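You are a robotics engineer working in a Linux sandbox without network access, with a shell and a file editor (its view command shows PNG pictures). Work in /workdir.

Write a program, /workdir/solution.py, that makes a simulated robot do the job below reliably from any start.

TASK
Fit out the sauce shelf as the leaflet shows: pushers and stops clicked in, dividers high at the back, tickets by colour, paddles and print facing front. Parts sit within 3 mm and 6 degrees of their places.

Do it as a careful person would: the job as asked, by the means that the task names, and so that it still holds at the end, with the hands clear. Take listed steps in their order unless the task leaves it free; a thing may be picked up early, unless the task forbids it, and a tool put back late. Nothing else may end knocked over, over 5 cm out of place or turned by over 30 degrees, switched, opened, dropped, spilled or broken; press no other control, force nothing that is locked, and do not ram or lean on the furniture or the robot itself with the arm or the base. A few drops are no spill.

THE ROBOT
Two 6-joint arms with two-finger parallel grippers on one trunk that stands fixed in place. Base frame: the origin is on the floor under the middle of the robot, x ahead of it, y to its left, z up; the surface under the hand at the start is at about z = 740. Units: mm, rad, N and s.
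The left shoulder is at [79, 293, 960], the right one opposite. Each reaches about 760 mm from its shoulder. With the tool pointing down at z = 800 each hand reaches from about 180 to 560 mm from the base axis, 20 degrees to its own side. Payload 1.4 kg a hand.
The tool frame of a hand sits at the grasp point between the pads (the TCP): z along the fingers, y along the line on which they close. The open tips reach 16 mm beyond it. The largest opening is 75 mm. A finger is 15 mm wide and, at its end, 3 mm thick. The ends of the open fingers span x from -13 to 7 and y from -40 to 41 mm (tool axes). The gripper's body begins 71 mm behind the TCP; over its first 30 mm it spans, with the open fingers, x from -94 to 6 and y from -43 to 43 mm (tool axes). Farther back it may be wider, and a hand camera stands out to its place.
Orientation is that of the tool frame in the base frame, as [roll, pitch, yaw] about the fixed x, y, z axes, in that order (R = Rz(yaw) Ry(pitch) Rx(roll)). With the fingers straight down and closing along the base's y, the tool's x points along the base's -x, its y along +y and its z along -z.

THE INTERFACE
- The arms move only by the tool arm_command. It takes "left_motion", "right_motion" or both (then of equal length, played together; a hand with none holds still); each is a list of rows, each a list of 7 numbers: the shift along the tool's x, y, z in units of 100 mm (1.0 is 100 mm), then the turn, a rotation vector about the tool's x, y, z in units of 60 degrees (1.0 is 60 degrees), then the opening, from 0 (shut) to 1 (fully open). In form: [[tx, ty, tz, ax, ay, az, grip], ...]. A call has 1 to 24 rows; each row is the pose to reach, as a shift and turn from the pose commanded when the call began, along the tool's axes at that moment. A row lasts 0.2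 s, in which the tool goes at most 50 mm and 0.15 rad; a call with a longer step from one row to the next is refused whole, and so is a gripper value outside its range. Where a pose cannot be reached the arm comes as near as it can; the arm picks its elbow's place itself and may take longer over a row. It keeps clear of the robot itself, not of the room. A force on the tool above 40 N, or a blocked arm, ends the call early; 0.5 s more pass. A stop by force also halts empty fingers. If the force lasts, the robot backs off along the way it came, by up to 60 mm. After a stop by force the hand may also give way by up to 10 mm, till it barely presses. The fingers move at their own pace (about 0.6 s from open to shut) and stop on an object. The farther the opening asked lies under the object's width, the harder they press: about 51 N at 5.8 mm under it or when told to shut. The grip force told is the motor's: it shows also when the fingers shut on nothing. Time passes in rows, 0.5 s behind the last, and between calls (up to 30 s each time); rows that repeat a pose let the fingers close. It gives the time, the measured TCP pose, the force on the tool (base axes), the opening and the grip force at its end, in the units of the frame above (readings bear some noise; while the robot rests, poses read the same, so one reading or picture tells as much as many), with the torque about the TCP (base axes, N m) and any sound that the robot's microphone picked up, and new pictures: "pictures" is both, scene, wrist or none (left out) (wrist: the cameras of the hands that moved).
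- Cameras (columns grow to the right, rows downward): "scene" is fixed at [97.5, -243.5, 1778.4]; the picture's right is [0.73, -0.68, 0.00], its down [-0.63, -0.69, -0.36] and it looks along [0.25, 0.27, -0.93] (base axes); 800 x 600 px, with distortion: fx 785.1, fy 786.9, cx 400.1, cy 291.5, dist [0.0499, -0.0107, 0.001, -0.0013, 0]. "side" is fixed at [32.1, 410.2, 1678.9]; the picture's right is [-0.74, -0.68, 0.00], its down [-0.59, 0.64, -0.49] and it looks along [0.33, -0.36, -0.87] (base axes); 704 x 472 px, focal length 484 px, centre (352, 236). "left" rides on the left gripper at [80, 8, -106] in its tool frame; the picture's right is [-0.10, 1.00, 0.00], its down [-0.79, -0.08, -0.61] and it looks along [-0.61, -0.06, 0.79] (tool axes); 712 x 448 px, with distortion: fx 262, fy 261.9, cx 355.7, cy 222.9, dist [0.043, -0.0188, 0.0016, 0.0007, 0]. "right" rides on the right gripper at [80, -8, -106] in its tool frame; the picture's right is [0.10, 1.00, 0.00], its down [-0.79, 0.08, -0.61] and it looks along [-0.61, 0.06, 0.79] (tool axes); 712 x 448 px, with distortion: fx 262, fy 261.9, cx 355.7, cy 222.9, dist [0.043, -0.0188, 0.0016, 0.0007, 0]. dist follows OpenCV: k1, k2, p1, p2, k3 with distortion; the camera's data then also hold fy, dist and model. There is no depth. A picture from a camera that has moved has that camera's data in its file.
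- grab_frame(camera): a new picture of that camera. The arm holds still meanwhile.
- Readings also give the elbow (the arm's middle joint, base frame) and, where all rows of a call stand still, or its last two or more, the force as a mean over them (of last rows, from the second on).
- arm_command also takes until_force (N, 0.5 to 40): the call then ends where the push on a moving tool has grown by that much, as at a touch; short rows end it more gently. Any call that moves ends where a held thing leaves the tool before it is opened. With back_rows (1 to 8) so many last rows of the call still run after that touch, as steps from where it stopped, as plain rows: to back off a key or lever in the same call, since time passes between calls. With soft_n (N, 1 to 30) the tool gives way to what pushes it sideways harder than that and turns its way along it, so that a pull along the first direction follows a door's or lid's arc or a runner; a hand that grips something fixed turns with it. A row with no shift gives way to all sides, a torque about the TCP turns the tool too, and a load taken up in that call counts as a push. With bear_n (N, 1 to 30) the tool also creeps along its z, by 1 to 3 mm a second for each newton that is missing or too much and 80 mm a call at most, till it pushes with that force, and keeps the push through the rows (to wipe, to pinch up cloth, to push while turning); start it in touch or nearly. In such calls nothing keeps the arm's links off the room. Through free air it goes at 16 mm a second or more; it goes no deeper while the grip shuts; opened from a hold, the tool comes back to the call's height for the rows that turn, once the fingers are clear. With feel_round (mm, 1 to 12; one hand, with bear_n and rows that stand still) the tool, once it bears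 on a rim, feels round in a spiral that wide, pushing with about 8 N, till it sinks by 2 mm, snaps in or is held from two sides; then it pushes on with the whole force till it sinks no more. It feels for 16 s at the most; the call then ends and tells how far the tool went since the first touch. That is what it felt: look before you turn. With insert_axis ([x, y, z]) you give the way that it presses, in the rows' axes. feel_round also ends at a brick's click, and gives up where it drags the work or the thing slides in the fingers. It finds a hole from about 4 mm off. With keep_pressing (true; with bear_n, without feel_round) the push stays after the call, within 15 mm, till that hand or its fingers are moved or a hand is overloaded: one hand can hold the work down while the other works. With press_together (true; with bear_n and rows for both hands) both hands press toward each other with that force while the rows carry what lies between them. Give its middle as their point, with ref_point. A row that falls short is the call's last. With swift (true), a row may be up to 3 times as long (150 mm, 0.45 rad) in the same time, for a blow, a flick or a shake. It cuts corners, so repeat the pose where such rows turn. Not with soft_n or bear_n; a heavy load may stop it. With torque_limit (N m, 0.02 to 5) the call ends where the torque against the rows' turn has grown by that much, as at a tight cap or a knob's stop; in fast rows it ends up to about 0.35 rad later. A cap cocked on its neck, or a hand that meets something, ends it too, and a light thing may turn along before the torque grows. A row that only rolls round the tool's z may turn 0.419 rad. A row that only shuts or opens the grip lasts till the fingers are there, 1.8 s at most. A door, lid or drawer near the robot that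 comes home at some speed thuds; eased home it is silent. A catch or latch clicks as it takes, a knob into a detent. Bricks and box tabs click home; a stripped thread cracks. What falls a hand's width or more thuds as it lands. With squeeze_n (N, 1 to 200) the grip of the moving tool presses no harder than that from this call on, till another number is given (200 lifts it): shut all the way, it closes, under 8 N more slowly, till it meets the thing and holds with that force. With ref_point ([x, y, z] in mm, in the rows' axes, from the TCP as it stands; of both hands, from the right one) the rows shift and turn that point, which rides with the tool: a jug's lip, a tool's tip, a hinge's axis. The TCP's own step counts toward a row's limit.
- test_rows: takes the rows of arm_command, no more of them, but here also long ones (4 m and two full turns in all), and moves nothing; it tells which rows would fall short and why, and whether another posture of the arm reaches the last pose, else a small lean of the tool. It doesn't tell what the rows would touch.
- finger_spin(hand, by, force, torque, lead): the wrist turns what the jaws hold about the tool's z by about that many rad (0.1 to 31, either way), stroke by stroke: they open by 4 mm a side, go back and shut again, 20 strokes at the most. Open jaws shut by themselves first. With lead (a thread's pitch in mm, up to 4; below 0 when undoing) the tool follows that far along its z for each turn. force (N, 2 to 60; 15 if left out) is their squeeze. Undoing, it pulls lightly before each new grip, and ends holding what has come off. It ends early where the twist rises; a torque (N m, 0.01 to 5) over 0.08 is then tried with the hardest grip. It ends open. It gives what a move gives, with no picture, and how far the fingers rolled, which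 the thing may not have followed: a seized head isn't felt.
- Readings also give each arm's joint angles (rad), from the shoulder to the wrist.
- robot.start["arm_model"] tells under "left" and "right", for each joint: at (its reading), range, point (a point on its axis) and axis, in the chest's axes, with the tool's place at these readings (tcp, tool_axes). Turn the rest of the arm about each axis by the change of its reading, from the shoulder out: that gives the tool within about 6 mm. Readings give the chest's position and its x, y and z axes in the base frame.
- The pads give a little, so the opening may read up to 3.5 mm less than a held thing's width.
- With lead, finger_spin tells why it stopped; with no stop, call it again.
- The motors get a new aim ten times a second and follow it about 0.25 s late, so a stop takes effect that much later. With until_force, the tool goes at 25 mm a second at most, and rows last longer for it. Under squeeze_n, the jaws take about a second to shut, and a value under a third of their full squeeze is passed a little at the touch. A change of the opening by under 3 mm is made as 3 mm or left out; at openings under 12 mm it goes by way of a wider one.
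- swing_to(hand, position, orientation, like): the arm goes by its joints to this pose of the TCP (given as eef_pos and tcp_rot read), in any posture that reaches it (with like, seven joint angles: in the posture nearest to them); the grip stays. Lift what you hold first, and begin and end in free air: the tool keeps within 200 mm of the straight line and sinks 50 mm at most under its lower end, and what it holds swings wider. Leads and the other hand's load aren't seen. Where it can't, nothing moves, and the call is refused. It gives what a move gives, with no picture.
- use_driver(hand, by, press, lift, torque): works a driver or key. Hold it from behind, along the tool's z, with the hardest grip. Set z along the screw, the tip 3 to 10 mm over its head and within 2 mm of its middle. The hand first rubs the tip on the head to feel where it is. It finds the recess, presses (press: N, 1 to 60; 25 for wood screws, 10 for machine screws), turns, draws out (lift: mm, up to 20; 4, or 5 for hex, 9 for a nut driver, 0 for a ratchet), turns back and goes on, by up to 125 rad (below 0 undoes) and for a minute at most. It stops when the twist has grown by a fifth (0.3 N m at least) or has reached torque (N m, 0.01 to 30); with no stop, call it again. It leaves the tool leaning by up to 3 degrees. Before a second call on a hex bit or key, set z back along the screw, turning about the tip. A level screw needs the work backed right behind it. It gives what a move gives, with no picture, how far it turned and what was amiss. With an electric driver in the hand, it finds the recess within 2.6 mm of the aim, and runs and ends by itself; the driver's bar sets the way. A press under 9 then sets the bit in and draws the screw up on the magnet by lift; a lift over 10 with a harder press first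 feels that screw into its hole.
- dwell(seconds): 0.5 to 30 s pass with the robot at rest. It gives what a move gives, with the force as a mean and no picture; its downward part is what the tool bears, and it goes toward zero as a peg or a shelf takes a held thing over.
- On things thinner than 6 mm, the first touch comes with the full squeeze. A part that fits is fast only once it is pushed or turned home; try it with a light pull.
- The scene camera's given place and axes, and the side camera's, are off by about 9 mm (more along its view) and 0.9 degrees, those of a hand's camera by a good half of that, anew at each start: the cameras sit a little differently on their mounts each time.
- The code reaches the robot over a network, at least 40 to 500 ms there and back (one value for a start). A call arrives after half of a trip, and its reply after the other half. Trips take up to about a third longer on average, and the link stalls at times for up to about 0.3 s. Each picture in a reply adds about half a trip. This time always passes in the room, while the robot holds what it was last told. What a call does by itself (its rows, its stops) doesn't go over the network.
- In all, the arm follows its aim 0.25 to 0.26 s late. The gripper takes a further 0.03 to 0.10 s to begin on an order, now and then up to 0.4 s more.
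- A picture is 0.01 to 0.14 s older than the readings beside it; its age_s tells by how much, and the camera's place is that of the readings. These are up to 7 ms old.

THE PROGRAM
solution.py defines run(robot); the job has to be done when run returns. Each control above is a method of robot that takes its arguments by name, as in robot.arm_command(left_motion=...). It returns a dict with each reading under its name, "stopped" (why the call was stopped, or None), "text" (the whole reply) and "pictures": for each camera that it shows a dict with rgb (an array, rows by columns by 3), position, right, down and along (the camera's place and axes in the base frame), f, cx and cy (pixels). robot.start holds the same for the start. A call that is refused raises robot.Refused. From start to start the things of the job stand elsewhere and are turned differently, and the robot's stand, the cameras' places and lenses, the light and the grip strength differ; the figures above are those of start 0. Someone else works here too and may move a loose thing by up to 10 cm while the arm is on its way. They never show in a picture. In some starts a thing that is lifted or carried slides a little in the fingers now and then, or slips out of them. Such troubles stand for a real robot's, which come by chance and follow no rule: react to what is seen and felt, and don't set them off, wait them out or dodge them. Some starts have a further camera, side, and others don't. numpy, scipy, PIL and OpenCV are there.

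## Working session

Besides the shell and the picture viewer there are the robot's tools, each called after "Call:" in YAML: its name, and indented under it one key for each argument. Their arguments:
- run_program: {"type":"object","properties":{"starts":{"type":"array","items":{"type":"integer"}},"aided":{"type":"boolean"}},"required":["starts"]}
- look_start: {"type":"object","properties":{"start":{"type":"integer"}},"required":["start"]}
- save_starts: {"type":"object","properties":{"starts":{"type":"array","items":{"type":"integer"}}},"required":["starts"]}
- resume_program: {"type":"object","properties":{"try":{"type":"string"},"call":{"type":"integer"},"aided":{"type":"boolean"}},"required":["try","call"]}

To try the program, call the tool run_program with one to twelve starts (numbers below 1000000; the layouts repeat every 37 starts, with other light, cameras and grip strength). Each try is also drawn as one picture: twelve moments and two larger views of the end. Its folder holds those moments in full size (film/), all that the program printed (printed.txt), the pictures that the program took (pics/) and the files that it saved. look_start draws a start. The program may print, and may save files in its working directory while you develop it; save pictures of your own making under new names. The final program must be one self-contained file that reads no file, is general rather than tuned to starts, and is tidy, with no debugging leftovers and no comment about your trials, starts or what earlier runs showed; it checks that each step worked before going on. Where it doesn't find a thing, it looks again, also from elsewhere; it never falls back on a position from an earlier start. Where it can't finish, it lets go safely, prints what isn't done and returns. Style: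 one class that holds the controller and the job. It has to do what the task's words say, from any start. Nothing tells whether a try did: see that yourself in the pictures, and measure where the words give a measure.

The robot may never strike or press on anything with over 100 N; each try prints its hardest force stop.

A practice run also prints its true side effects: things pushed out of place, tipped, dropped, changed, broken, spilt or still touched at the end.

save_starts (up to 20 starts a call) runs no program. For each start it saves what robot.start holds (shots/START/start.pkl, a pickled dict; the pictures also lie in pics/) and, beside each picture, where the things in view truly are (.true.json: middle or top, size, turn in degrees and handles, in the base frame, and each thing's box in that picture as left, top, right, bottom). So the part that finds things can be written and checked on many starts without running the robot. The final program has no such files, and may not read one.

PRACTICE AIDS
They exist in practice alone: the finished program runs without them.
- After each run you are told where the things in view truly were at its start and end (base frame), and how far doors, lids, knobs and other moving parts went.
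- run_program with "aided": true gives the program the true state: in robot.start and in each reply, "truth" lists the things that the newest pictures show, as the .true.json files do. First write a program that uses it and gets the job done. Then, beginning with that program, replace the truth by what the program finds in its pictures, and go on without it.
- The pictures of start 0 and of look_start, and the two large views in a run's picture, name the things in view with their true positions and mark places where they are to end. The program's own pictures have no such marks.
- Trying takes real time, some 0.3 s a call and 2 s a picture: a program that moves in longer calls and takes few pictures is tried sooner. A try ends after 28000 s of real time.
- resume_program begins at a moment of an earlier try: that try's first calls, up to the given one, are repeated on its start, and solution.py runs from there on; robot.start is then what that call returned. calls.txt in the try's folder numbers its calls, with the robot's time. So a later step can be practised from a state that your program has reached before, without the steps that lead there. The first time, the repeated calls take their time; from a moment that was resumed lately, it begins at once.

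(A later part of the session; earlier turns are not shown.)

```bash
cd /workdir; wc -l src/*.py; cat src/h_job.py
```

```text
  141 src/a_geometry.py
  308 src/b_shapes.py
  165 src/c_filter.py
  333 src/d_vision.py
  128 src/e_motion.py
  147 src/f_plan.py
  215 src/g_handle.py
  257 src/h_job.py
 1694 total
    # ------------------------------------------------------------ finding things

    def views_round(self, centre, things):
        """Pictures of a spot from three sides, taken with the nearer hand, which measures the things."""
        arm = self.left if centre[1] > 0 else self.right
        self.engage(arm)
        arm.gap, views, way = 0., [], centre - arm.chain.origin[:2]
        outward = pose(*arm.chain.origin[:2], TABLE_Z, np.degrees(np.arctan2(way[1], way[0])))
        for back, aside in ((95, 160), (185, 0), (95, -160)):
            out = np.clip(norm(way) - back, 150, 350)
            yaw = np.degrees(np.arctan2(-aside, max(norm(way) - out, 80)))
            pitch = np.degrees(np.arctan2(np.hypot(aside, norm(way) - out), 250)) - 22
            hand = outward @ tool_pose(out, aside, 0, yaw, pitch) @ pose(*-arm.camera.T[:3, 3])
            self.travel(arm, self.raised(arm, hand, 145))
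            views.append(self.look(arm, *things))
        return views

    def sight(self, thing):
        """Seeks a thing with the fixed cameras."""
        for arm in self.arms:
            self.park(arm)
        for camera in self.cameras.values():
            view = self.snap(camera)
            if self.search([view], thing, (470, 0), 500):
                self.observe(view, thing, .55)
                self.loosen(thing, on_table(thing.T, 4, 1))
                return True
        return False

    def spots_for(self, thing):
        """Where to look for a thing: where it was last, where the fixed cameras see it, then all over the table."""
        if self.known(thing):
            yield carry(self.where(thing), thing.shape.middle)[:2]
        if self.sight(thing):
            spot, thing.T = carry(thing.T, thing.shape.middle)[:2], None
            yield spot
        yield from np.array([(280., -280.), (480., -280.), (360., 0.), (280., 280.), (480., 280.)])

    def find(self, thing):
        """Finds a thing that hasn't been seen yet, or wasn't where it had been."""
        thing.doubted = False
        if self.known(thing):
            thing.last = self.where(thing)
            self.loosen(thing, on_table(thing.T, 4, 2) if thing in self.holders else spread(3, 3, 3, 3, 3, 3))
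        elif thing in self.holders and self.sight(thing):
            return
        for spot in self.spots_for(thing):
            views = self.views_round(spot, [thing] if self.known(thing) else [])
            if self.known(thing) and self.agreement(views, thing, self.where(thing)) > (.65 if thing in self.holders else .8):
                return
            thing.T = None
            for other in self.holders + self.pushers:
                if other.T is None and self.search(views, other, spot, 260):
                    self.observe(views[-1], other, .55)
            if thing.T is None and thing in self.parts:
                self.search_fallen(views, thing, spot)
            if self.known(thing):
                return
        raise RuntimeError(f"a {thing.name} is nowhere to be seen")

    def calibrate(self, arm):
        """Shows the hand's camera its fingers and the shelf in several postures."""
        self.engage(arm)
        x, y = self.shelf.T[:2, 3]
        for number, (back, aside, up, yaw, pitch, gap) in enumerate((
                (70, 60, 170, 0, 10, 75), (20, 110, 130, 65, 15, 35), (130, 40, 110, -15, 0, 8), (40, 60, 120, 5, 32, 55))):
            arm.gap = gap
            self.travel(arm, tool_pose(x - back, y + arm.sense * aside, TABLE_Z + up, -arm.sense * yaw, pitch))
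            view = self.snap(arm.camera)
            self.observe(view, arm.hand, .55)
            if number == 0:
                self.accept(view, self.best_fit(view, self.shelf, spread(3, 3, 3, 1, 1, 1)), .55)
            for thing in self.holders:
                self.observe(view, thing)
        arm.calibrated = True

    def take_stock(self):
        """Makes sure that the arms are calibrated and that the place of everything is known."""
        for thing in self.holders:
            if thing.doubted or thing.T is None:
                self.find(thing)
        for arm in self.arms:
            if not arm.calibrated:
                self.calibrate(arm)
        for thing in self.parts:
            if thing.doubted or thing.T is None:
                self.find(thing)
        if not self.table.any():
            corners = np.vstack([carry(self.where(thing), thing.shape.corners) for thing in self.things()])
            self.table = ConvexHull(corners[:, :2]).equations

    # ------------------------------------------------------------ the job

    def slide_shelf(self, shift):
        """With the fingertips, draws the shelf nearer by its front rail or pushes it back by its front."""
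        way, track, force = np.sign(shift), self.shelf.T, 7.
        arm = self.left if track[1, 3] > 0 else self.right
        if way > 0:
            touch = pose(-123, 0, 26, pitch=-20) @ tool_pose(0, 0, 0, -90 * arm.sense)
            heading, arm.gap = np.array((1, 0, 0)), 0.
        else:
            touch = tool_pose(-66, 0, 28.5, pitch=20)
            heading, arm.gap = np.array((-1, 0, -.3)), FULL_GAP
        self.engage(arm)
        self.travel(arm, track @ pose(-12 * way, 0, 30) @ touch)
        self.require(arm, self.shelf)
        track, done, trim = self.shelf.T, 0., np.zeros(2)
        self.settle(arm, track @ pose(-8 * way) @ touch, 1.5, 8)
        self.glide(arm, track @ touch, 4)
        while (shift - done) * way > 5 and force < 22:
            step = np.clip(shift - done, -12, 12)
            hands = [pose(done + ahead, *trim) @ track @ touch for ahead in np.linspace(0, step, 4)]
            self.play(arm, [self.lean(arm, self.angles_for(arm, T), force * heading, T[:3, 3]) for T in hands])
            self.shelf.T = pose((self.where(arm.hand, self.shelf) - touch)[0, 3]) @ self.shelf.T
            self.loosen(self.shelf, on_table(self.shelf.T, 3, 1))
            self.require(arm, self.shelf)
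            went = (self.shelf.T - track)[0, 3] - done
            done, self.drawn = done + went, self.drawn - went
            trim = np.clip(trim - .3 * (self.where(arm.hand) - track @ touch)[1:3, 3], -8, 8)
            force = max(force + 1.6 * (1 - went / step), 1)
            self.note("slide", float(done), float(force), pose_step(inv(track) @ self.shelf.T) * [1, 1, 1, 57, 57, 57], (self.where(arm.hand, self.shelf) - touch)[:3, 3])  # DEV
        self.relax(arm)
        self.glide(arm, self.shelf.T @ pose(-12 * way, 0, 4) @ touch, 6)
        if force >= 22:
            raise RuntimeError("the shelf doesn't slide")

    def position_shelf(self):
        """Slides the shelf to where both its front and its back are in easy reach, once nothing stands in the way."""
        shift = np.clip(SHELF_REACH - (self.shelf.T - self.left.base.T)[0, 3], *np.add(SHELF_TRAVEL, self.drawn))
        if abs(shift) > 18 and all(
                distance(self.shelf.shape.solids, carry(inv(pose(shift) @ self.shelf.T) @ thing.T, thing.shape.corners)) > 6
                for thing in self.things() if thing.parent is None and thing is not self.shelf):
            self.slide_shelf(shift)

    def sits(self, part, goal):
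        """Whether a part is seen well within the tolerance of its place, and has clicked if it should."""
        T = self.where(part, self.shelf)
        shift, turn = carry(T - goal, part.shape.middle), pose_step(inv(goal) @ T)[3:]
        self.note("sits", self.label(part), shift, turn * 57)  # DEV
        return (max(norm(shift[:2]), shift[2]) < 2.3 and norm(turn) < np.radians(4.5)
                and (part.clicked or not KINDS[part.name].clicks))

    def record(self, step, part):
        """Notes which part, if any, fills a step's place; the shelf is then recognised with it."""
        step.fitted, self.shelf.whole = part, self.shelf.shape
        for done in self.steps:
            if done.fitted:
                self.shelf.whole = joined(self.shelf.whole, done.fitted.shape, done.goal)

    def choose(self, step):
        """The best next move for a step; a part that is at the place already comes before any other."""
        parts = [part for part in step.parts if part not in self.fitted()]
        there = [part for part in parts if norm((self.where(part, self.shelf) - step.goal)[:3, 3]) < 25]
        plans = [self.plan(part, step.goal) or self.plan_pick(part, step.goal) for part in there or parts]
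        moves = [move for move in plans if move]
        if not moves:
            raise RuntimeError(f"no hand can bring a {parts[0].name} to its place")
        return min(moves, key=lambda move: move.cost)

    def advance(self, step):
        """Makes the next move toward filling a step's place; a part that won't go there is taken back."""
        self.inspected = False
        if not any(arm.load for arm in self.arms):
            if all(part.name == "pusher" for part in self.parts if part.parent is self.shelf):
                self.position_shelf()
            self.move = move = self.choose(step)
            self.note("move", self.label(move.part), move.arm.side, "cost", float(move.cost), move.grasp.T[:3, 3], move.grasp.T[:3, 2], "to", move.target[1][:3, 3], move.target[1][:3, 0], move.target[1] is step.goal)  # DEV
            self.grip(move.arm, move.part, move.grasp)
            if not (move.target[1] is step.goal and self.is_in(move.part, *move.target)):
                self.lift(move.arm)
        move = self.move
        move.tries += 1
        if move.tries % 3 == 0:
            move.source, move.target = move.target, move.source
            move.part.shunned.append((move.arm, move.grasp))
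        if move.target[1] is step.goal:
            self.seat(move.arm, *move.target)
            missing = self.look(move.arm, self.shelf, move.part).missing
            self.record(step, move.part)
            if missing or not self.sits(move.part, step.goal):
                self.inspect()
        elif move.target[1] is None:
            self.hand_over(move.arm, step.goal)
        elif move.part.name == "pusher" or not move.target[0]:
            self.set_down(move.arm, *move.target)
        else:
            self.seat(move.arm, *move.target)

    def inspect(self):
        """Looks at the shelf from both sides and reopens each step whose part isn't in its place."""
        steps, missing = [step for step in self.steps if step.fitted], []
        for step in steps:
            self.put(step.fitted, self.shelf, step.goal, in_seat(step.fitted))
        for arm in self.arms:
            self.engage(arm)
            arm.gap = FULL_GAP
            self.travel(arm, self.raised(arm, self.shelf.T @ tool_pose(-85, 150 * arm.sense, 205, -25 * arm.sense, 22), 0))
            missing += self.look(arm, self.shelf, *self.fitted()).missing
        for step in steps:
            step.fitted.doubted = missing.count(step.fitted) == 2
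            if step.fitted.doubted or not self.sits(step.fitted, step.goal):
                self.record(step, None)
        if len(self.fitted()) < len(steps):
            raise RuntimeError(f"a {self.undone()[0].parts[0].name} doesn't sit right")
        self.inspected = True

    def undone(self):
        return [step for step in self.steps if not step.fitted]

    def proceed(self):
        """Does the next piece of the job; False once there is none left."""
        self.note("mark", len(self.fitted()))  # DEV
        self.take_stock()
        if self.undone():
            self.advance(self.undone()[0])
        elif not self.inspected:
            self.inspect()
        elif self.drawn > 30:
            self.inspected = False
            self.slide_shelf(self.drawn - 8)
        else:
            return False
        return True

    def attempt(self, action, *arguments):
        """Runs an action, and gives None if it meets with a mishap."""
        try:
            return action(*arguments)
        except (RuntimeError, self.robot.Refused) as mishap:
            print("Mishap:", mishap)
            self.note("MISHAP", str(mishap))  # DEV
            return None

    def work(self):
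        mishaps = 0
        for _ in range(MOST_MOVES):
            outcome = self.attempt(self.proceed)
            if outcome is None:
                mishaps += 1
                for arm in self.arms:
                    self.attempt(self.back_off, arm)
            if outcome is False or mishaps == MOST_MISHAPS:
                break
        for arm in sorted(self.arms, key=lambda arm: not arm.load):
            if arm.load:
                self.attempt(self.set_down, arm, *self.move.source)
            self.attempt(self.park, arm)
        if self.undone():
            print("Not fitted:", ", ".join(step.parts[0].name for step in self.undone()))
        elif not self.inspected:
            print("The fitted parts have not passed their last inspection.")
        if self.drawn > 30:
            print("The shelf has not been pushed back to its place.")


def run(robot):
    ShelfFitter(robot).work()
```

```bash
cd /workdir; cat src/g_handle.py
```

```text
    # ------------------------------------------------------------ handling

    def holds(self, arm):
        return abs(self.reading[arm.side + "_finger_gap"] - arm.grasp.width + 1) < 2.8

    def require(self, arm, *things):
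        """Measures things from the hand and tells if it saw them; one that has left its place is marked to be sought."""
        missing = self.look(arm, *things).missing
        for thing in missing:
            if not self.held(thing):
                thing.doubted = (thing.parent or thing).doubted = True
                raise RuntimeError(f"the {thing.name} isn't where it was")
        if arm.load and not self.holds(arm):
            raise RuntimeError(f"the {arm.load.name} has left the hand")
        return not missing

    def take_over(self, arm, part):
        """The part now rides in the hand, whose pads have centred it and, unless it is at their tips, squared it."""
        arm.load, T, slack = part, inv(arm.grasp.T), 3 if arm.grasp.by_tips else .25
        self.hand_to(part, arm.hand, seen_from(T, spread(.7, 3, .7, 4, 1, 4)))
        weight = inv(seen_from(T, spread(99, .6 * slack, 99, slack, 99, slack)))
        self.correct(self.relation(part, arm.hand)[1], weight, weight @ pose_step(inv(part.T) @ T), 0)

    def grip(self, arm, part, grasp):
        """Takes a part from above, or head-on out of the other hand."""
        def at(way):
            hand = self.where(part) @ grasp.T
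            back = np.array((0, 0, -1)) if self.held(part) else unit(hand[2, :3] * (1, 0, 1))
            return self.raised(arm, hand @ pose(*way * back), 0)

        arm.gap, arm.grasp = min(grasp.width + GRASP_PLAY, FULL_GAP), grasp
        if self.held(part):
            self.travel(arm, at(110))
            self.glide(arm, at(45))
        else:
            self.engage(arm)
            self.travel(arm, self.raised(arm, at(45), 72))
        self.require(arm, part)
        self.glide(arm, at(28), 10)
        self.settle(arm, at(0), 1.5, 8)
        self.look(arm, part)
        self.note("grasp", part.name, pose_step(grasp.T @ self.where(part, arm.hand)) * [1, 1, 1, 57, 57, 57])  # DEV
        if norm((at(0) - self.where(arm.hand))[:3, 3]) > 2:
            self.settle(arm, at(0), 1.5, 8)
        if grasp.by_tips:
            self.glide(arm, at(-7), 3)
        self.open_to(arm, 0)
        if not self.holds(arm):
            part.shunned.append((arm, grasp))
            part.doubted = not self.held(part)
            self.note("gap", self.reading[arm.side + "_finger_gap"])  # DEV
            raise RuntimeError(f"the hand missed the {part.name}")
        self.take_over(arm, part)

    def hand_over(self, giver, goal):
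        """Passes the held part to the other hand, which takes it in a way that serves the goal."""
        part = giver.load
        move = self.plan(part, goal, giver, Record(T=inv(part.T), width=giver.grasp.width))
        if not move:
            raise RuntimeError(f"the other hand can't take the {part.name} over")
        self.note("move over", move.arm.side, "cost", float(move.cost), move.grasp.T[:3, 3], move.grasp.T[:3, 2], "at", move.meeting[:3, 3], (move.meeting @ inv(part.T))[:3, 2], (move.meeting @ move.grasp.T)[:3, 2], move.target[1] is goal)  # DEV
        self.engage(giver)
        self.travel(giver, move.meeting @ inv(part.T))
        self.require(giver, part)
        self.grip(move.arm, part, move.grasp)
        self.move, giver.load = move, None
        self.open_to(giver, giver.grasp.width + RELEASE_PLAY)
        self.glide(giver, self.where(giver.hand) @ pose(z=-80), 12)
        self.loosen(part, in_hand(part.T, 1, 3))
        self.require(move.arm, part)

    def lift(self, arm):
        self.glide(arm, pose(z=22) @ self.where(arm.hand), 6)
        self.glide(arm, self.raised(arm, pose(z=30) @ self.where(arm.hand), 0))
        self.require(arm, arm.load)
        self.note("held", arm.load.name, pose_step(arm.grasp.T @ arm.load.T) * [1, 1, 1, 57, 57, 57], self.reading[arm.side + "_finger_gap"])  # DEV

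    def relax(self, arm):
        self.play(arm, np.linspace(arm.aim, arm.q + arm.bias, 4)[1:])

    def let_go(self, arm, holder, T, cov):
        """Opens the hand on a part that rests at T on its holder, and draws it up."""
        self.relax(arm)
        self.open_to(arm, arm.grasp.width + RELEASE_PLAY)
        self.put(arm.load, holder, T, cov)
        arm.load = None
        self.glide(arm, pose(z=40) @ self.where(arm.hand), 10)

    def feet(self, arm, holder, T):
        """Where the feet of the held part belong, and by how much they are off."""
        feet = KINDS[arm.load.name].feet
        wanted = carry(self.where(holder) @ T, feet)
        return wanted, carry(self.where(arm.load), feet) - wanted

    def over(self, arm, holder, T, height):
        """The hand pose that has the held part by height over its place."""
        return pose(z=height) @ (self.where(holder) @ T if holder else T) @ inv(arm.load.T)

    def wiggle(self, arm, holder, T, down, size=1., push=np.zeros((2, 2))):
        """Pushes each foot down and sideways while a further sideways push circles once."""
        kind, (wanted, miss) = KINDS[arm.load.name], self.feet(arm, holder, T)
        q = self.angles_for(arm, self.over(arm, holder, T, miss[:, 2].mean()))
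        angles = self.random.normal(self.random.uniform(0, 2 * np.pi), norm(kind.feet[0]) / 70, 2)
        angles = angles + np.pi / 2 * np.arange(4)[:, None]
        circles = size * kind.wiggle * np.dstack([np.cos(angles), np.sin(angles)])
        share = .5 + np.clip((miss[:, 2] - miss[:, 2].mean()) / 3, -.5, .5)
        self.play(arm, [self.eased(arm, self.lean(arm, q, np.c_[push + circle, -down * share], wanted))
                        for circle in [*circles, 0]])
        miss = self.feet(arm, holder, T)[1]
        self.note("wiggle", down, miss.ravel(), push.ravel(), self.reading[arm.side + "_contact_force"], self.reading.get("heard"))  # DEV
        return miss

    def is_in(self, part, holder, T):
        """Whether a part stands with its feet down in the place T."""
        off = self.where(part, holder) - T
        miss = carry(off, KINDS[part.name].feet)
        return miss[:, 2].max() < 4 and norm(miss, axis=1).max() < 9 and norm(off[:3, 2]) < .25

    def feel_in(self, arm, holder, T):
        """Lowers the held part on its place and wiggles it for as long as it sinks."""
        kind, push, heights = KINDS[arm.load.name], np.zeros((2, 2)), []
        self.settle(arm, self.over(arm, holder, T, kind.depth + 3), 1.5, 6, carry(arm.load.T, kind.feet))
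        self.glide(arm, self.over(arm, holder, T, kind.depth - 2.5), 3)
        miss = self.feet(arm, holder, T)[1]
        self.note("above", miss.ravel())  # DEV
        while not heights or miss[:, 2].max() > 4 and (len(heights) < 5 or heights[-1] < heights[-3] - .8):
            miss = self.wiggle(arm, holder, T, 7 if miss[:, 2].max() < kind.depth - 3 else 4,
                               .8 + .2 * min(len(heights), 4), push)
            push = np.clip(push - .1 * np.clip(miss[:, :2], -2, 2), -1, 1)
            heights.append(miss[:, 2].mean())
        self.loosen(holder, on_table(holder.T, .7, .2))

    def watchers(self, arm):
        """The hands that are to watch the held part; if its own sees it edge-on, the other one comes to its side."""
        if arm.grasp.width > 10:
            return [arm]
        other, (x, y, _) = self.other(arm), self.where(arm.hand)[:3, 3]
        other.gap, spot = FULL_GAP, pose(x, y, yaw=50 * arm.sense) @ tool_pose(-260, 0, TABLE_Z, pitch=35)
        self.travel(other, self.raised(other, spot, 145))
        return [other, arm]

    def examine(self, watchers, holder, part):
        """Measures a held part, which may have slid or swung in the fingers; False if it isn't seen."""
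        self.loosen(part, in_hand(part.T, 1, 3))
        return all([self.require(arm, holder, part) for arm in watchers])

    def gauge(self, arm, holder, T):
        """A foot that stays out stands on the rim, which tells how far from the camera the held part is."""
        part, kind = arm.load, KINDS[arm.load.name]
        ray = np.r_[unit(self.where(arm.camera, part)[:3, 3]), 0, 0, 0]
        self.loosen(part, 4 * np.outer(ray, ray))
        heights = self.feet(arm, holder, T)[1][:, 2]
        rise = np.r_[0, 0, 1, np.cross(kind.feet[heights.argmax()], (0, 0, 1))]
        before = part.T  # DEV
        self.correct(self.relation(part, holder)[1], np.outer(rise, rise),
                     rise * np.clip(kind.depth - .7 - heights.max(), -3, 3), 0)
        self.note("gauge", heights, pose_step(inv(before) @ part.T) * [1, 1, 1, 57, 57, 57])  # DEV

    def press_home(self, arm, holder, T):
        """Pushes the held part down; one that should click gets more and more force until it does."""
        if not (KINDS[arm.load.name].clicks and holder is self.shelf):
            self.wiggle(arm, holder, T, 8)
            return True
        for force in (14, 22, 30, 36):
            self.wiggle(arm, holder, T, force)
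            if arm.load.clicked:
                return True
        return False

    def seat(self, arm, holder, T):
        """Feels the held part into its place, a little farther off at each try, pushes it home and lets go."""
        part, kind = arm.load, KINDS[arm.load.name]
        self.engage(arm)
        if not self.is_in(part, holder, T):
            part.clicked = False
            self.travel(arm, self.over(arm, holder, T, kind.depth + 22))
        watchers = self.watchers(arm)
        for scatter in (0, 0, .7, 1.2, 1.5, 1.5):
            if not self.is_in(part, holder, T):
                self.examine(watchers, holder, part)
                self.feel_in(arm, holder, pose(*self.random.normal(0, scatter, 2)) @ T)
            if not self.is_in(part, holder, T):
                self.gauge(arm, holder, T)
            elif self.press_home(arm, holder, T):
                if part.clicked or self.examine(watchers, holder, part) and self.is_in(part, holder, T):
                    self.note("in", self.feet(arm, holder, T)[1].ravel(), pose_step(inv(T) @ self.where(part, holder))[3:] * 57)  # DEV
                    return self.let_go(arm, holder, T, in_seat(part))
            self.relax(arm)
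            self.glide(arm, self.over(arm, holder, T, kind.depth + 11), 6)
        raise RuntimeError(f"the {part.name} doesn't go in")

    def set_down(self, arm, holder, T):
        """Stands the held part on a level surface and lets go."""
        part = arm.load
        self.engage(arm)
        self.travel(arm, self.over(arm, holder, T, 18))
        self.require(arm, part)
        self.settle(arm, self.over(arm, holder, T, 3), 2, 6)
        self.play(arm, [self.lean(arm, self.angles_for(arm, self.over(arm, holder, T, -1)), (0, 0, -force),
                                  carry(self.where(part), part.shape.middle)) for force in (2, 3, 4)])
        self.let_go(arm, holder, T, on_table(T, 2.5, 3))

    def back_off(self, arm):
        """After a mishap: lets go of what isn't properly held or has clicked in, and rises into free air."""
        arm.bias = np.zeros(6)
        if arm.load and not self.holds(arm):
            self.put(arm.load, None, self.where(arm.load))
            arm.load.doubted, arm.load = True, None
        if arm.load and arm.load.clicked:
            self.let_go(arm, *self.move.target, in_seat(arm.load))
        self.relax(arm)
        if not arm.load:
            self.open_to(arm, max(arm.gap, self.reading[arm.side + "_finger_gap"] + 5))
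        self.glide(arm, self.raised(arm, pose(z=10) @ self.where(arm.hand), 90), 10)
```

```bash
cd /workdir; cat src/e_motion.py src/f_plan.py
```

```text
    # ------------------------------------------------------------ moving

    def play(self, arm, aims):
        """Runs the arm through joint aims, a row each."""
        poses, last = [forward(arm.chain, arm.aim)[0]], arm.aim
        for aim in aims:
            step = inv(poses[-1]) @ forward(arm.chain, aim)[0]
            rows = int(max(norm(step[:3, 3]) / 42, norm(pose_step(step)[3:]) / .135)) + 1
            poses += [forward(arm.chain, q)[0] for q in np.linspace(last, aim, rows + 1)[1:]]
            last = aim
        arm.aim = last
        for first in range(0, len(poses) - 1, 24):
            steps = [inv(poses[first]) @ T for T in poses[first + 1:first + 25]]
            rows = [[*T[:3, 3] / 100, *pose_step(T)[3:] / np.radians(60), arm.gap / FULL_GAP] for T in steps]
            self.take_reading(self.robot.arm_command(**{arm.side + "_motion": np.array(rows).tolist()}))
            if self.reading["stopped"] or "out of reach" in self.reading["text"]:
                self.note("stopped", [l for l in self.reading["text"].split("\n") if not l.startswith(("left_", "right_", "chest"))], aims[-1])  # DEV
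                reason = self.reading["stopped"] or "out of reach"
                self.regain_aim(arm)
                raise RuntimeError(f"the {arm.side} arm stopped short ({reason})")

    def regain_aim(self, arm):
        """Rows count from the last aim, which a stop leaves unknown; an absolute order sets it again."""
        place, turn, angles = (self.reading[arm.side + key] for key in ("_eef_pos", "_tcp_rot", "_joint angles"))
        arm.aim, arm.bias = arm.q, np.zeros(6)
        self.take_reading(self.robot.swing_to(hand=arm.side, position=place, orientation=turn, like=angles))

    def angles_for(self, arm, T):
        """The joint readings at which the hand truly has the pose T."""
        q = joint_angles(arm.chain, pose(*arm.chain.origin) @ inv(arm.base.T) @ T, .975)
        q = q - (self.causes(arm, q, 0) * arm.errors).sum(0)
        return np.clip(q, arm.chain.low + .06, arm.chain.high - .06)

    def follow(self, arm, path):
        """Moves through joint angles, aiming beyond them by what friction holds back, and learns how much that is."""
        heading = np.tanh(np.diff([arm.q, *path], axis=0) / .0007)
        self.play(arm, path + arm.bias + TRAIL * heading)
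        if norm((forward(arm.chain, path[-1])[0] - self.read_pose(arm))[:3, 3]) > 24:
            raise RuntimeError(f"something is in the {arm.side} hand's way")
        miss = np.clip(path[-1] - arm.q, -.015, .015) * np.abs(heading[-1])
        arm.bias = np.clip(arm.bias + .45 * miss, -.04, .04)

    def glide(self, arm, T, pace=25.):
        """Moves the hand along a straight line, by about pace mm a row."""
        start = self.where(arm.hand)
        turn, shift = pose_step(inv(start) @ T)[3:], T[:3, 3] - start[:3, 3]
        rows = int(max(norm(shift), 220 * norm(turn)) / pace) + 1
        self.follow(arm, np.array([
            self.angles_for(arm, pose(*shift * share) @ start @ step_pose(np.r_[0, 0, 0, turn * share]))
            for share in np.linspace(0, 1, rows + 1)[1:]]))

    def settle(self, arm, T, tolerance, pace, points=((0, 0, 0),)):
        """Glides to T and corrects until the points of the hand are within tolerance of their places."""
        for _ in range(4):
            self.glide(arm, T, pace)
            miss = carry(T - self.where(arm.hand), points)
            self.note("settle", miss[0], (self.angles_for(arm, T) - arm.q) * 1000, arm.bias * 1000)  # DEV
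            if norm(miss * (1, 1, .5), axis=1).max() < tolerance:
                break

    def raised(self, arm, T, height):
        """T, moved clear of the robot and by height over the table, and tipped forward if it is out of reach."""
        corners = [arm.hand.shape.corners, arm.housing.corners]
        if arm.load:
            corners.append(carry(arm.load.T, arm.load.shape.corners))
        pivot = pose(*(T @ arm.load.T if arm.load else T)[:3, 3])
        for pitch in range(0, 46, 3):
            U = pivot @ pose(pitch=-pitch) @ inv(pivot) @ T
            points = carry(U, np.vstack(corners))
            U = pose(max(0, -ahead_of_robot(points)), 0, max(0, TABLE_Z + height - points[:, 2].min())) @ U
            if norm((self.hand_at(arm, self.angles_for(arm, pose(4, 0, 4) @ U)) - pose(4, 0, 4) @ U)[:3, 3]) < 1:
                break
        return U

    def travel(self, arm, T):
        """Goes up, across above everything, and down to T."""
        here = self.where(arm.hand)
        way = np.linspace(here[:2, 3], T[:2, 3], 8)
        corners = np.vstack([[*way[0], TABLE_Z + 58]] + [carry(self.where(thing), thing.shape.corners)
                                                         for thing in self.things() if thing is not arm.load])
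        height = corners[norm(corners[:, None, :2] - way, axis=2).min(1) < 200, 2].max() - TABLE_Z + 24
        start, end = self.raised(arm, here, height), self.raised(arm, T, height)
        if start[2, 3] > here[2, 3] + 5:
            self.glide(arm, start)
        goal = self.angles_for(arm, end)
        path = np.linspace(arm.q, goal, int(np.abs(goal - arm.q).max() / .08) + 2)[1:-1]
        self.follow(arm, np.array([*(self.angles_for(arm, self.raised(arm, self.hand_at(arm, q), height))
                                     for q in path), goal]))
        if end[2, 3] > T[2, 3] + 1:
            self.glide(arm, T)

    def hand_at(self, arm, q):
        """The hand's true pose at the joint readings q."""
        return arm.base.T @ pose(*-arm.chain.origin) @ forward(arm.chain, q + (self.causes(arm, q, 0) * arm.errors).sum(0))[0]

    def open_to(self, arm, gap):
        arm.gap = float(np.clip(gap, 0, FULL_GAP))
        self.play(arm, [arm.aim] * 2)

    def park(self, arm):
        spot = tool_pose(245, arm.sense * 500, TABLE_Z + 220, yaw=arm.sense * 30)
        if norm((self.where(arm.hand) - spot)[:3, 3]) > 60:
            self.travel(arm, spot)

    def engage(self, arm):
        """Gives an arm the room to work."""
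        self.park(self.other(arm))

    def other(self, arm):
        return self.left if arm is self.right else self.right

    def lean(self, arm, q, forces, points):
        """The aim at which the arm, held at q, pushes with forces at points of the room."""
        wrench = np.c_[np.atleast_2d(forces), np.cross(np.atleast_2d(points), forces)].sum(0)
        return q + arm.bias + forward(arm.chain, q)[1].T @ wrench / 1000 / STIFFNESS

    def cramp(self, arm, aim):
        """By how much an aim has the hand nearer to the robot than the arm would follow."""
        corners = np.vstack([arm.hand.shape.corners, arm.housing.corners])
        return max(0, 3 - ahead_of_robot(carry(forward(arm.chain, aim)[0], corners)))

    def eased(self, arm, aim):
        """An aim that leans ahead as far as it must to stay clear of the robot."""
        for _ in range(20):
            if self.cramp(arm, aim):
                aim = self.lean(arm, aim - arm.bias, (.25, 0, 0), self.where(arm.hand)[:3, 3])
        return aim

    # ------------------------------------------------------------ planning

    def posture_costs(self, arm, hands):
        """How awkward each hand pose is; infinite where the arm cannot take it, or not lift from it."""
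        shift = pose(*arm.chain.origin) @ inv(arm.base.T)
        q = np.stack([joint_angles(arm.chain, shift @ pose(z=z) @ hands) for z in (0, 35)]) - arm.errors[0]
        margin = np.minimum(q - arm.chain.low, arm.chain.high - q).min((0, -1))
        stretch = (.42 / np.maximum(q[..., 2].min(0), .1)) ** 4
        pitch = np.degrees(np.arctan2(-hands[..., 2, 0], -hands[..., 2, 2]))
        usable = (margin > .1) & (-50 < pitch) & (pitch < 70) & (hands[..., 2, 2] < -.25)
        tilt = ((pitch - 15) / 35) ** 2 + 2 * hands[..., 2, 1] ** 2
        return np.where(usable, tilt + .15 / np.maximum(margin, .1) + stretch, np.inf)

    def hold_costs(self, part, grasps, poses):
        """Each arm paired with each grasp, and what these holds cost with the part in each of the poses."""
        holds, hands = list(itertools.product(self.arms, grasps)), poses[:, None] @ np.array([g.T for g in grasps])
        costs = np.hstack([self.posture_costs(arm, hands) for arm in self.arms]) + [grasp.cost for _, grasp in holds]
        for arm, shunned in part.shunned:
            costs += [3 * (other is arm and norm(pose_step(inv(shunned.T) @ grasp.T) * [1, 1, 1, 60, 60, 60]) < 20)
                      for other, grasp in holds]
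        return holds, costs

    def clearance(self, arm, part, place, grasp, play):
        """The room round the hand when it holds a part at a place or opens by play; its body's counts half."""
        hand, room = place @ grasp.T, np.inf
        shut, opened = hand_shape(grasp.width, arm.sense), hand_shape(grasp.width + play, arm.sense)
        if separation([*opened.solids, arm.housing], part.shape, inv(grasp.T)) < 3:
            return 0.
        others = [(thing.shape, inv(hand) @ self.where(thing)) for thing in self.things()
                  if thing is not part and norm((self.where(thing) - hand)[:2, 3]) < 360]
        for solids, share in (([*opened.untraced, *shut.untraced, arm.housing], .5), (opened.traced + shut.traced, 1)):
            corners = carry(hand, np.vstack([body.corners for body in solids]))
            room = min(room, ahead_of_robot(corners), share * (corners[:, 2].min() - TABLE_Z))
            for other in others:
                if room > 0:
                    room = min(room, share * separation(solids, *other))
        return room

    @staticmethod
    def hands_apart(part, *holds):
        """The room between two hands that hold a part, and between them and the part when they open."""
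        rooms = []
        for (arm, grasp), (other, other_grasp) in itertools.permutations(holds):
            opened = [*hand_shape(grasp.width + GRASP_PLAY, arm.sense).solids, arm.housing]
            shut, T = hand_shape(other_grasp.width, other.sense), inv(grasp.T) @ other_grasp.T
            rooms += [separation(opened, part.shape, inv(grasp.T)), separation(opened, shut, T),
                      separation(hand_shape(grasp.width, arm.sense).traced, shut, T),
                      distance(opened, carry(T, other.housing.corners)) / 2]
        return min(rooms)

    def free_spots(self, part):
        """Spots on the table that are clear of all other things."""
        others = [(thing.shape.solids, inv(self.where(thing))) for thing in self.things() if thing is not part]
        points = np.array(list(itertools.product(range(200, 620, 45), range(-560, 560, 45), [TABLE_Z + 8])))
        return [pose(*point[:2], TABLE_Z) for point in points[self.off_table(points) < -15]
                if all(distance(solids, carry(T, [point])) > 50 for solids, T in others)]

    def rests(self, part):
        """Places where a part can be put down on its way: (holder, pose on it) pairs."""
        if part.name == "divider":
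            places = [(self.shelf, pose(0, y, 11)) for y in DIVIDER_ROWS]
        elif part.name == "stop":
            places = [(self.small_rack, pose(x, 48)) for x in (-60, 0, 60)]
        elif part.name == "ticket":
            places = [(self.shelf, pose(-106, y, 10)) for y in LANES.values()]
            places += [(self.small_rack, pose(x, y)) for x in (-60, 0, 60) for y in (-48, 48)]
        elif part.name == "pusher":
            spots = [(self.shelf, pose(-22, y, 14)) for y in LANES.values()]
            spots += [(None, spot) for spot in self.free_spots(part)]
            ups = np.array([(0, 0, 1), (1, 0, 0), self.where(part)[2, :3]])
            ways = [T for T in stances(part.shape, 30) if (ups @ T[2, :3]).max() > .95]
            return [(holder, spot @ way) for holder, spot in spots for way in ways]
        else:
            places = []
        return [(holder, T) for holder, T in places
                if all(norm((self.where(holder) @ T - self.where(thing))[:3, 3]) > 15 for thing in self.things())]

    def meetings(self, part, giver, grasp):
        """Poses in the air in which one hand can offer a part, and what each hold of the other hand costs there."""
        hands = np.array([pose(400, y, TABLE_Z + 230, pitch=-pitch, roll=-giver.sense * roll) @ tool_pose(0, 0, 0, yaw)
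                          for y in (-90, 0, 90) for pitch in (0, 25, 50) for roll in (10, 30, 50, 70)
                          for yaw in range(0, 360, 15)])
        poses = hands @ inv(grasp)
        holds, costs = self.hold_costs(part, KINDS[part.name].grasps, poses)
        costs += self.posture_costs(giver, hands)[:, None] + [np.inf if arm is giver else 0 for arm, _ in holds]
        apart = giver.sense * (poses[:, 1] @ np.transpose([g.T[:, 2] for _, g in holds]) - hands[:, 1, 2:3])
        return poses, costs + np.where(apart > .7, 4 / np.maximum(apart, .7) ** 2, np.inf)

    def plan(self, part, goal, giver=None, giving=None):
        """The first move of the best way to bring a part to its goal, from where it is or out of a giver's grasp."""
        places = [(part.parent, part.T), (self.shelf, goal), *self.rests(part)]
        poses = np.array([self.where(holder) @ T if holder else T for holder, T in places])
        kind = KINDS[part.name]
        holds, costs = self.hold_costs(part, kind.grasps, poses)
        if giver:
            meetings, meeting_costs = self.meetings(part, giver, giving.T)
            costs[0] = meeting_costs.min(0)
        detour = 4 + norm(poses[:, :2, 3] - poses[0, :2, 3], axis=1) / 400
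        checked = set()
        while len(checked) < 1500:
            total, layers, best = np.r_[0, np.full(len(places) - 1, np.inf)], [], (np.inf, 0)
            for moves in range(1, 5):
                taken = total[:, None] + costs
                put = taken.min(0) + costs
                layers.append((taken.argmin(0), put.argmin(1)))
                total = put.min(1) + detour
                best = min(best, (total[1], moves))
                total[:2] = np.inf
            (cost, moves), place, steps = best, 1, []
            if cost == np.inf:
                break
            for sources, means in layers[moves - 1::-1]:
                steps += [(place, means[place]), (sources[means[place]], means[place])]
                place = steps[-1][0]
            if checked.issuperset(steps):
                place, hold = steps[-2]
                return Record(cost=cost, part=part, arm=holds[hold][0], grasp=holds[hold][1], tries=0,
                              source=places[place if giver else 0], target=places[place],
                              meeting=meetings[meeting_costs[:, hold].argmin()] if giver else None)
            for place, hold in set(steps) - checked:
                checked.add((place, hold))
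                arm, grasp = holds[hold]
                if giver and place == 0:
                    costs[place, hold] += tightness(self.hands_apart(part, (giver, giving), (arm, grasp)))
                    continue
                play = RELEASE_PLAY if place == 1 else GRASP_PLAY
                costs[place, hold] += tightness(self.clearance(arm, part, poses[place], grasp, play))
                q, hardest = self.angles_for(arm, poses[place] @ grasp.T), 30 if place == 1 and kind.clicks else 8
                for force, weight in ((8, 1), (hardest, .3)):
                    costs[place, hold] += weight * self.cramp(arm, self.lean(arm, q, (-1, 0, -force), poses[place, :3, 3]))
        return None

    def plan_pick(self, part, goal):
        """A move that picks a fallen part up so that the other hand can take it over and bring it to its goal."""
        kind, place, moves = KINDS[part.name], self.where(part), []
        holds, (costs,) = self.hold_costs(part, kind.nips + kind.grasps[::3], place[None])
        for hold in np.flatnonzero(np.isfinite(costs)):
            arm, grasp = holds[hold]
            costs[hold] += tightness(self.clearance(arm, part, place, grasp, GRASP_PLAY))
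        for hold in np.argsort(costs)[:min(np.isfinite(costs).sum(), 16)]:
            arm, grasp = holds[hold]
            sequel = self.plan(part, goal, arm, grasp)
            if sequel:
                moves.append(Record(cost=8 + costs[hold] + sequel.cost, part=part, arm=arm, grasp=grasp, tries=0,
                                    source=(part.parent, part.T), target=(self.other(arm).hand, None)))
        return min(moves, key=lambda move: move.cost, default=None)
```

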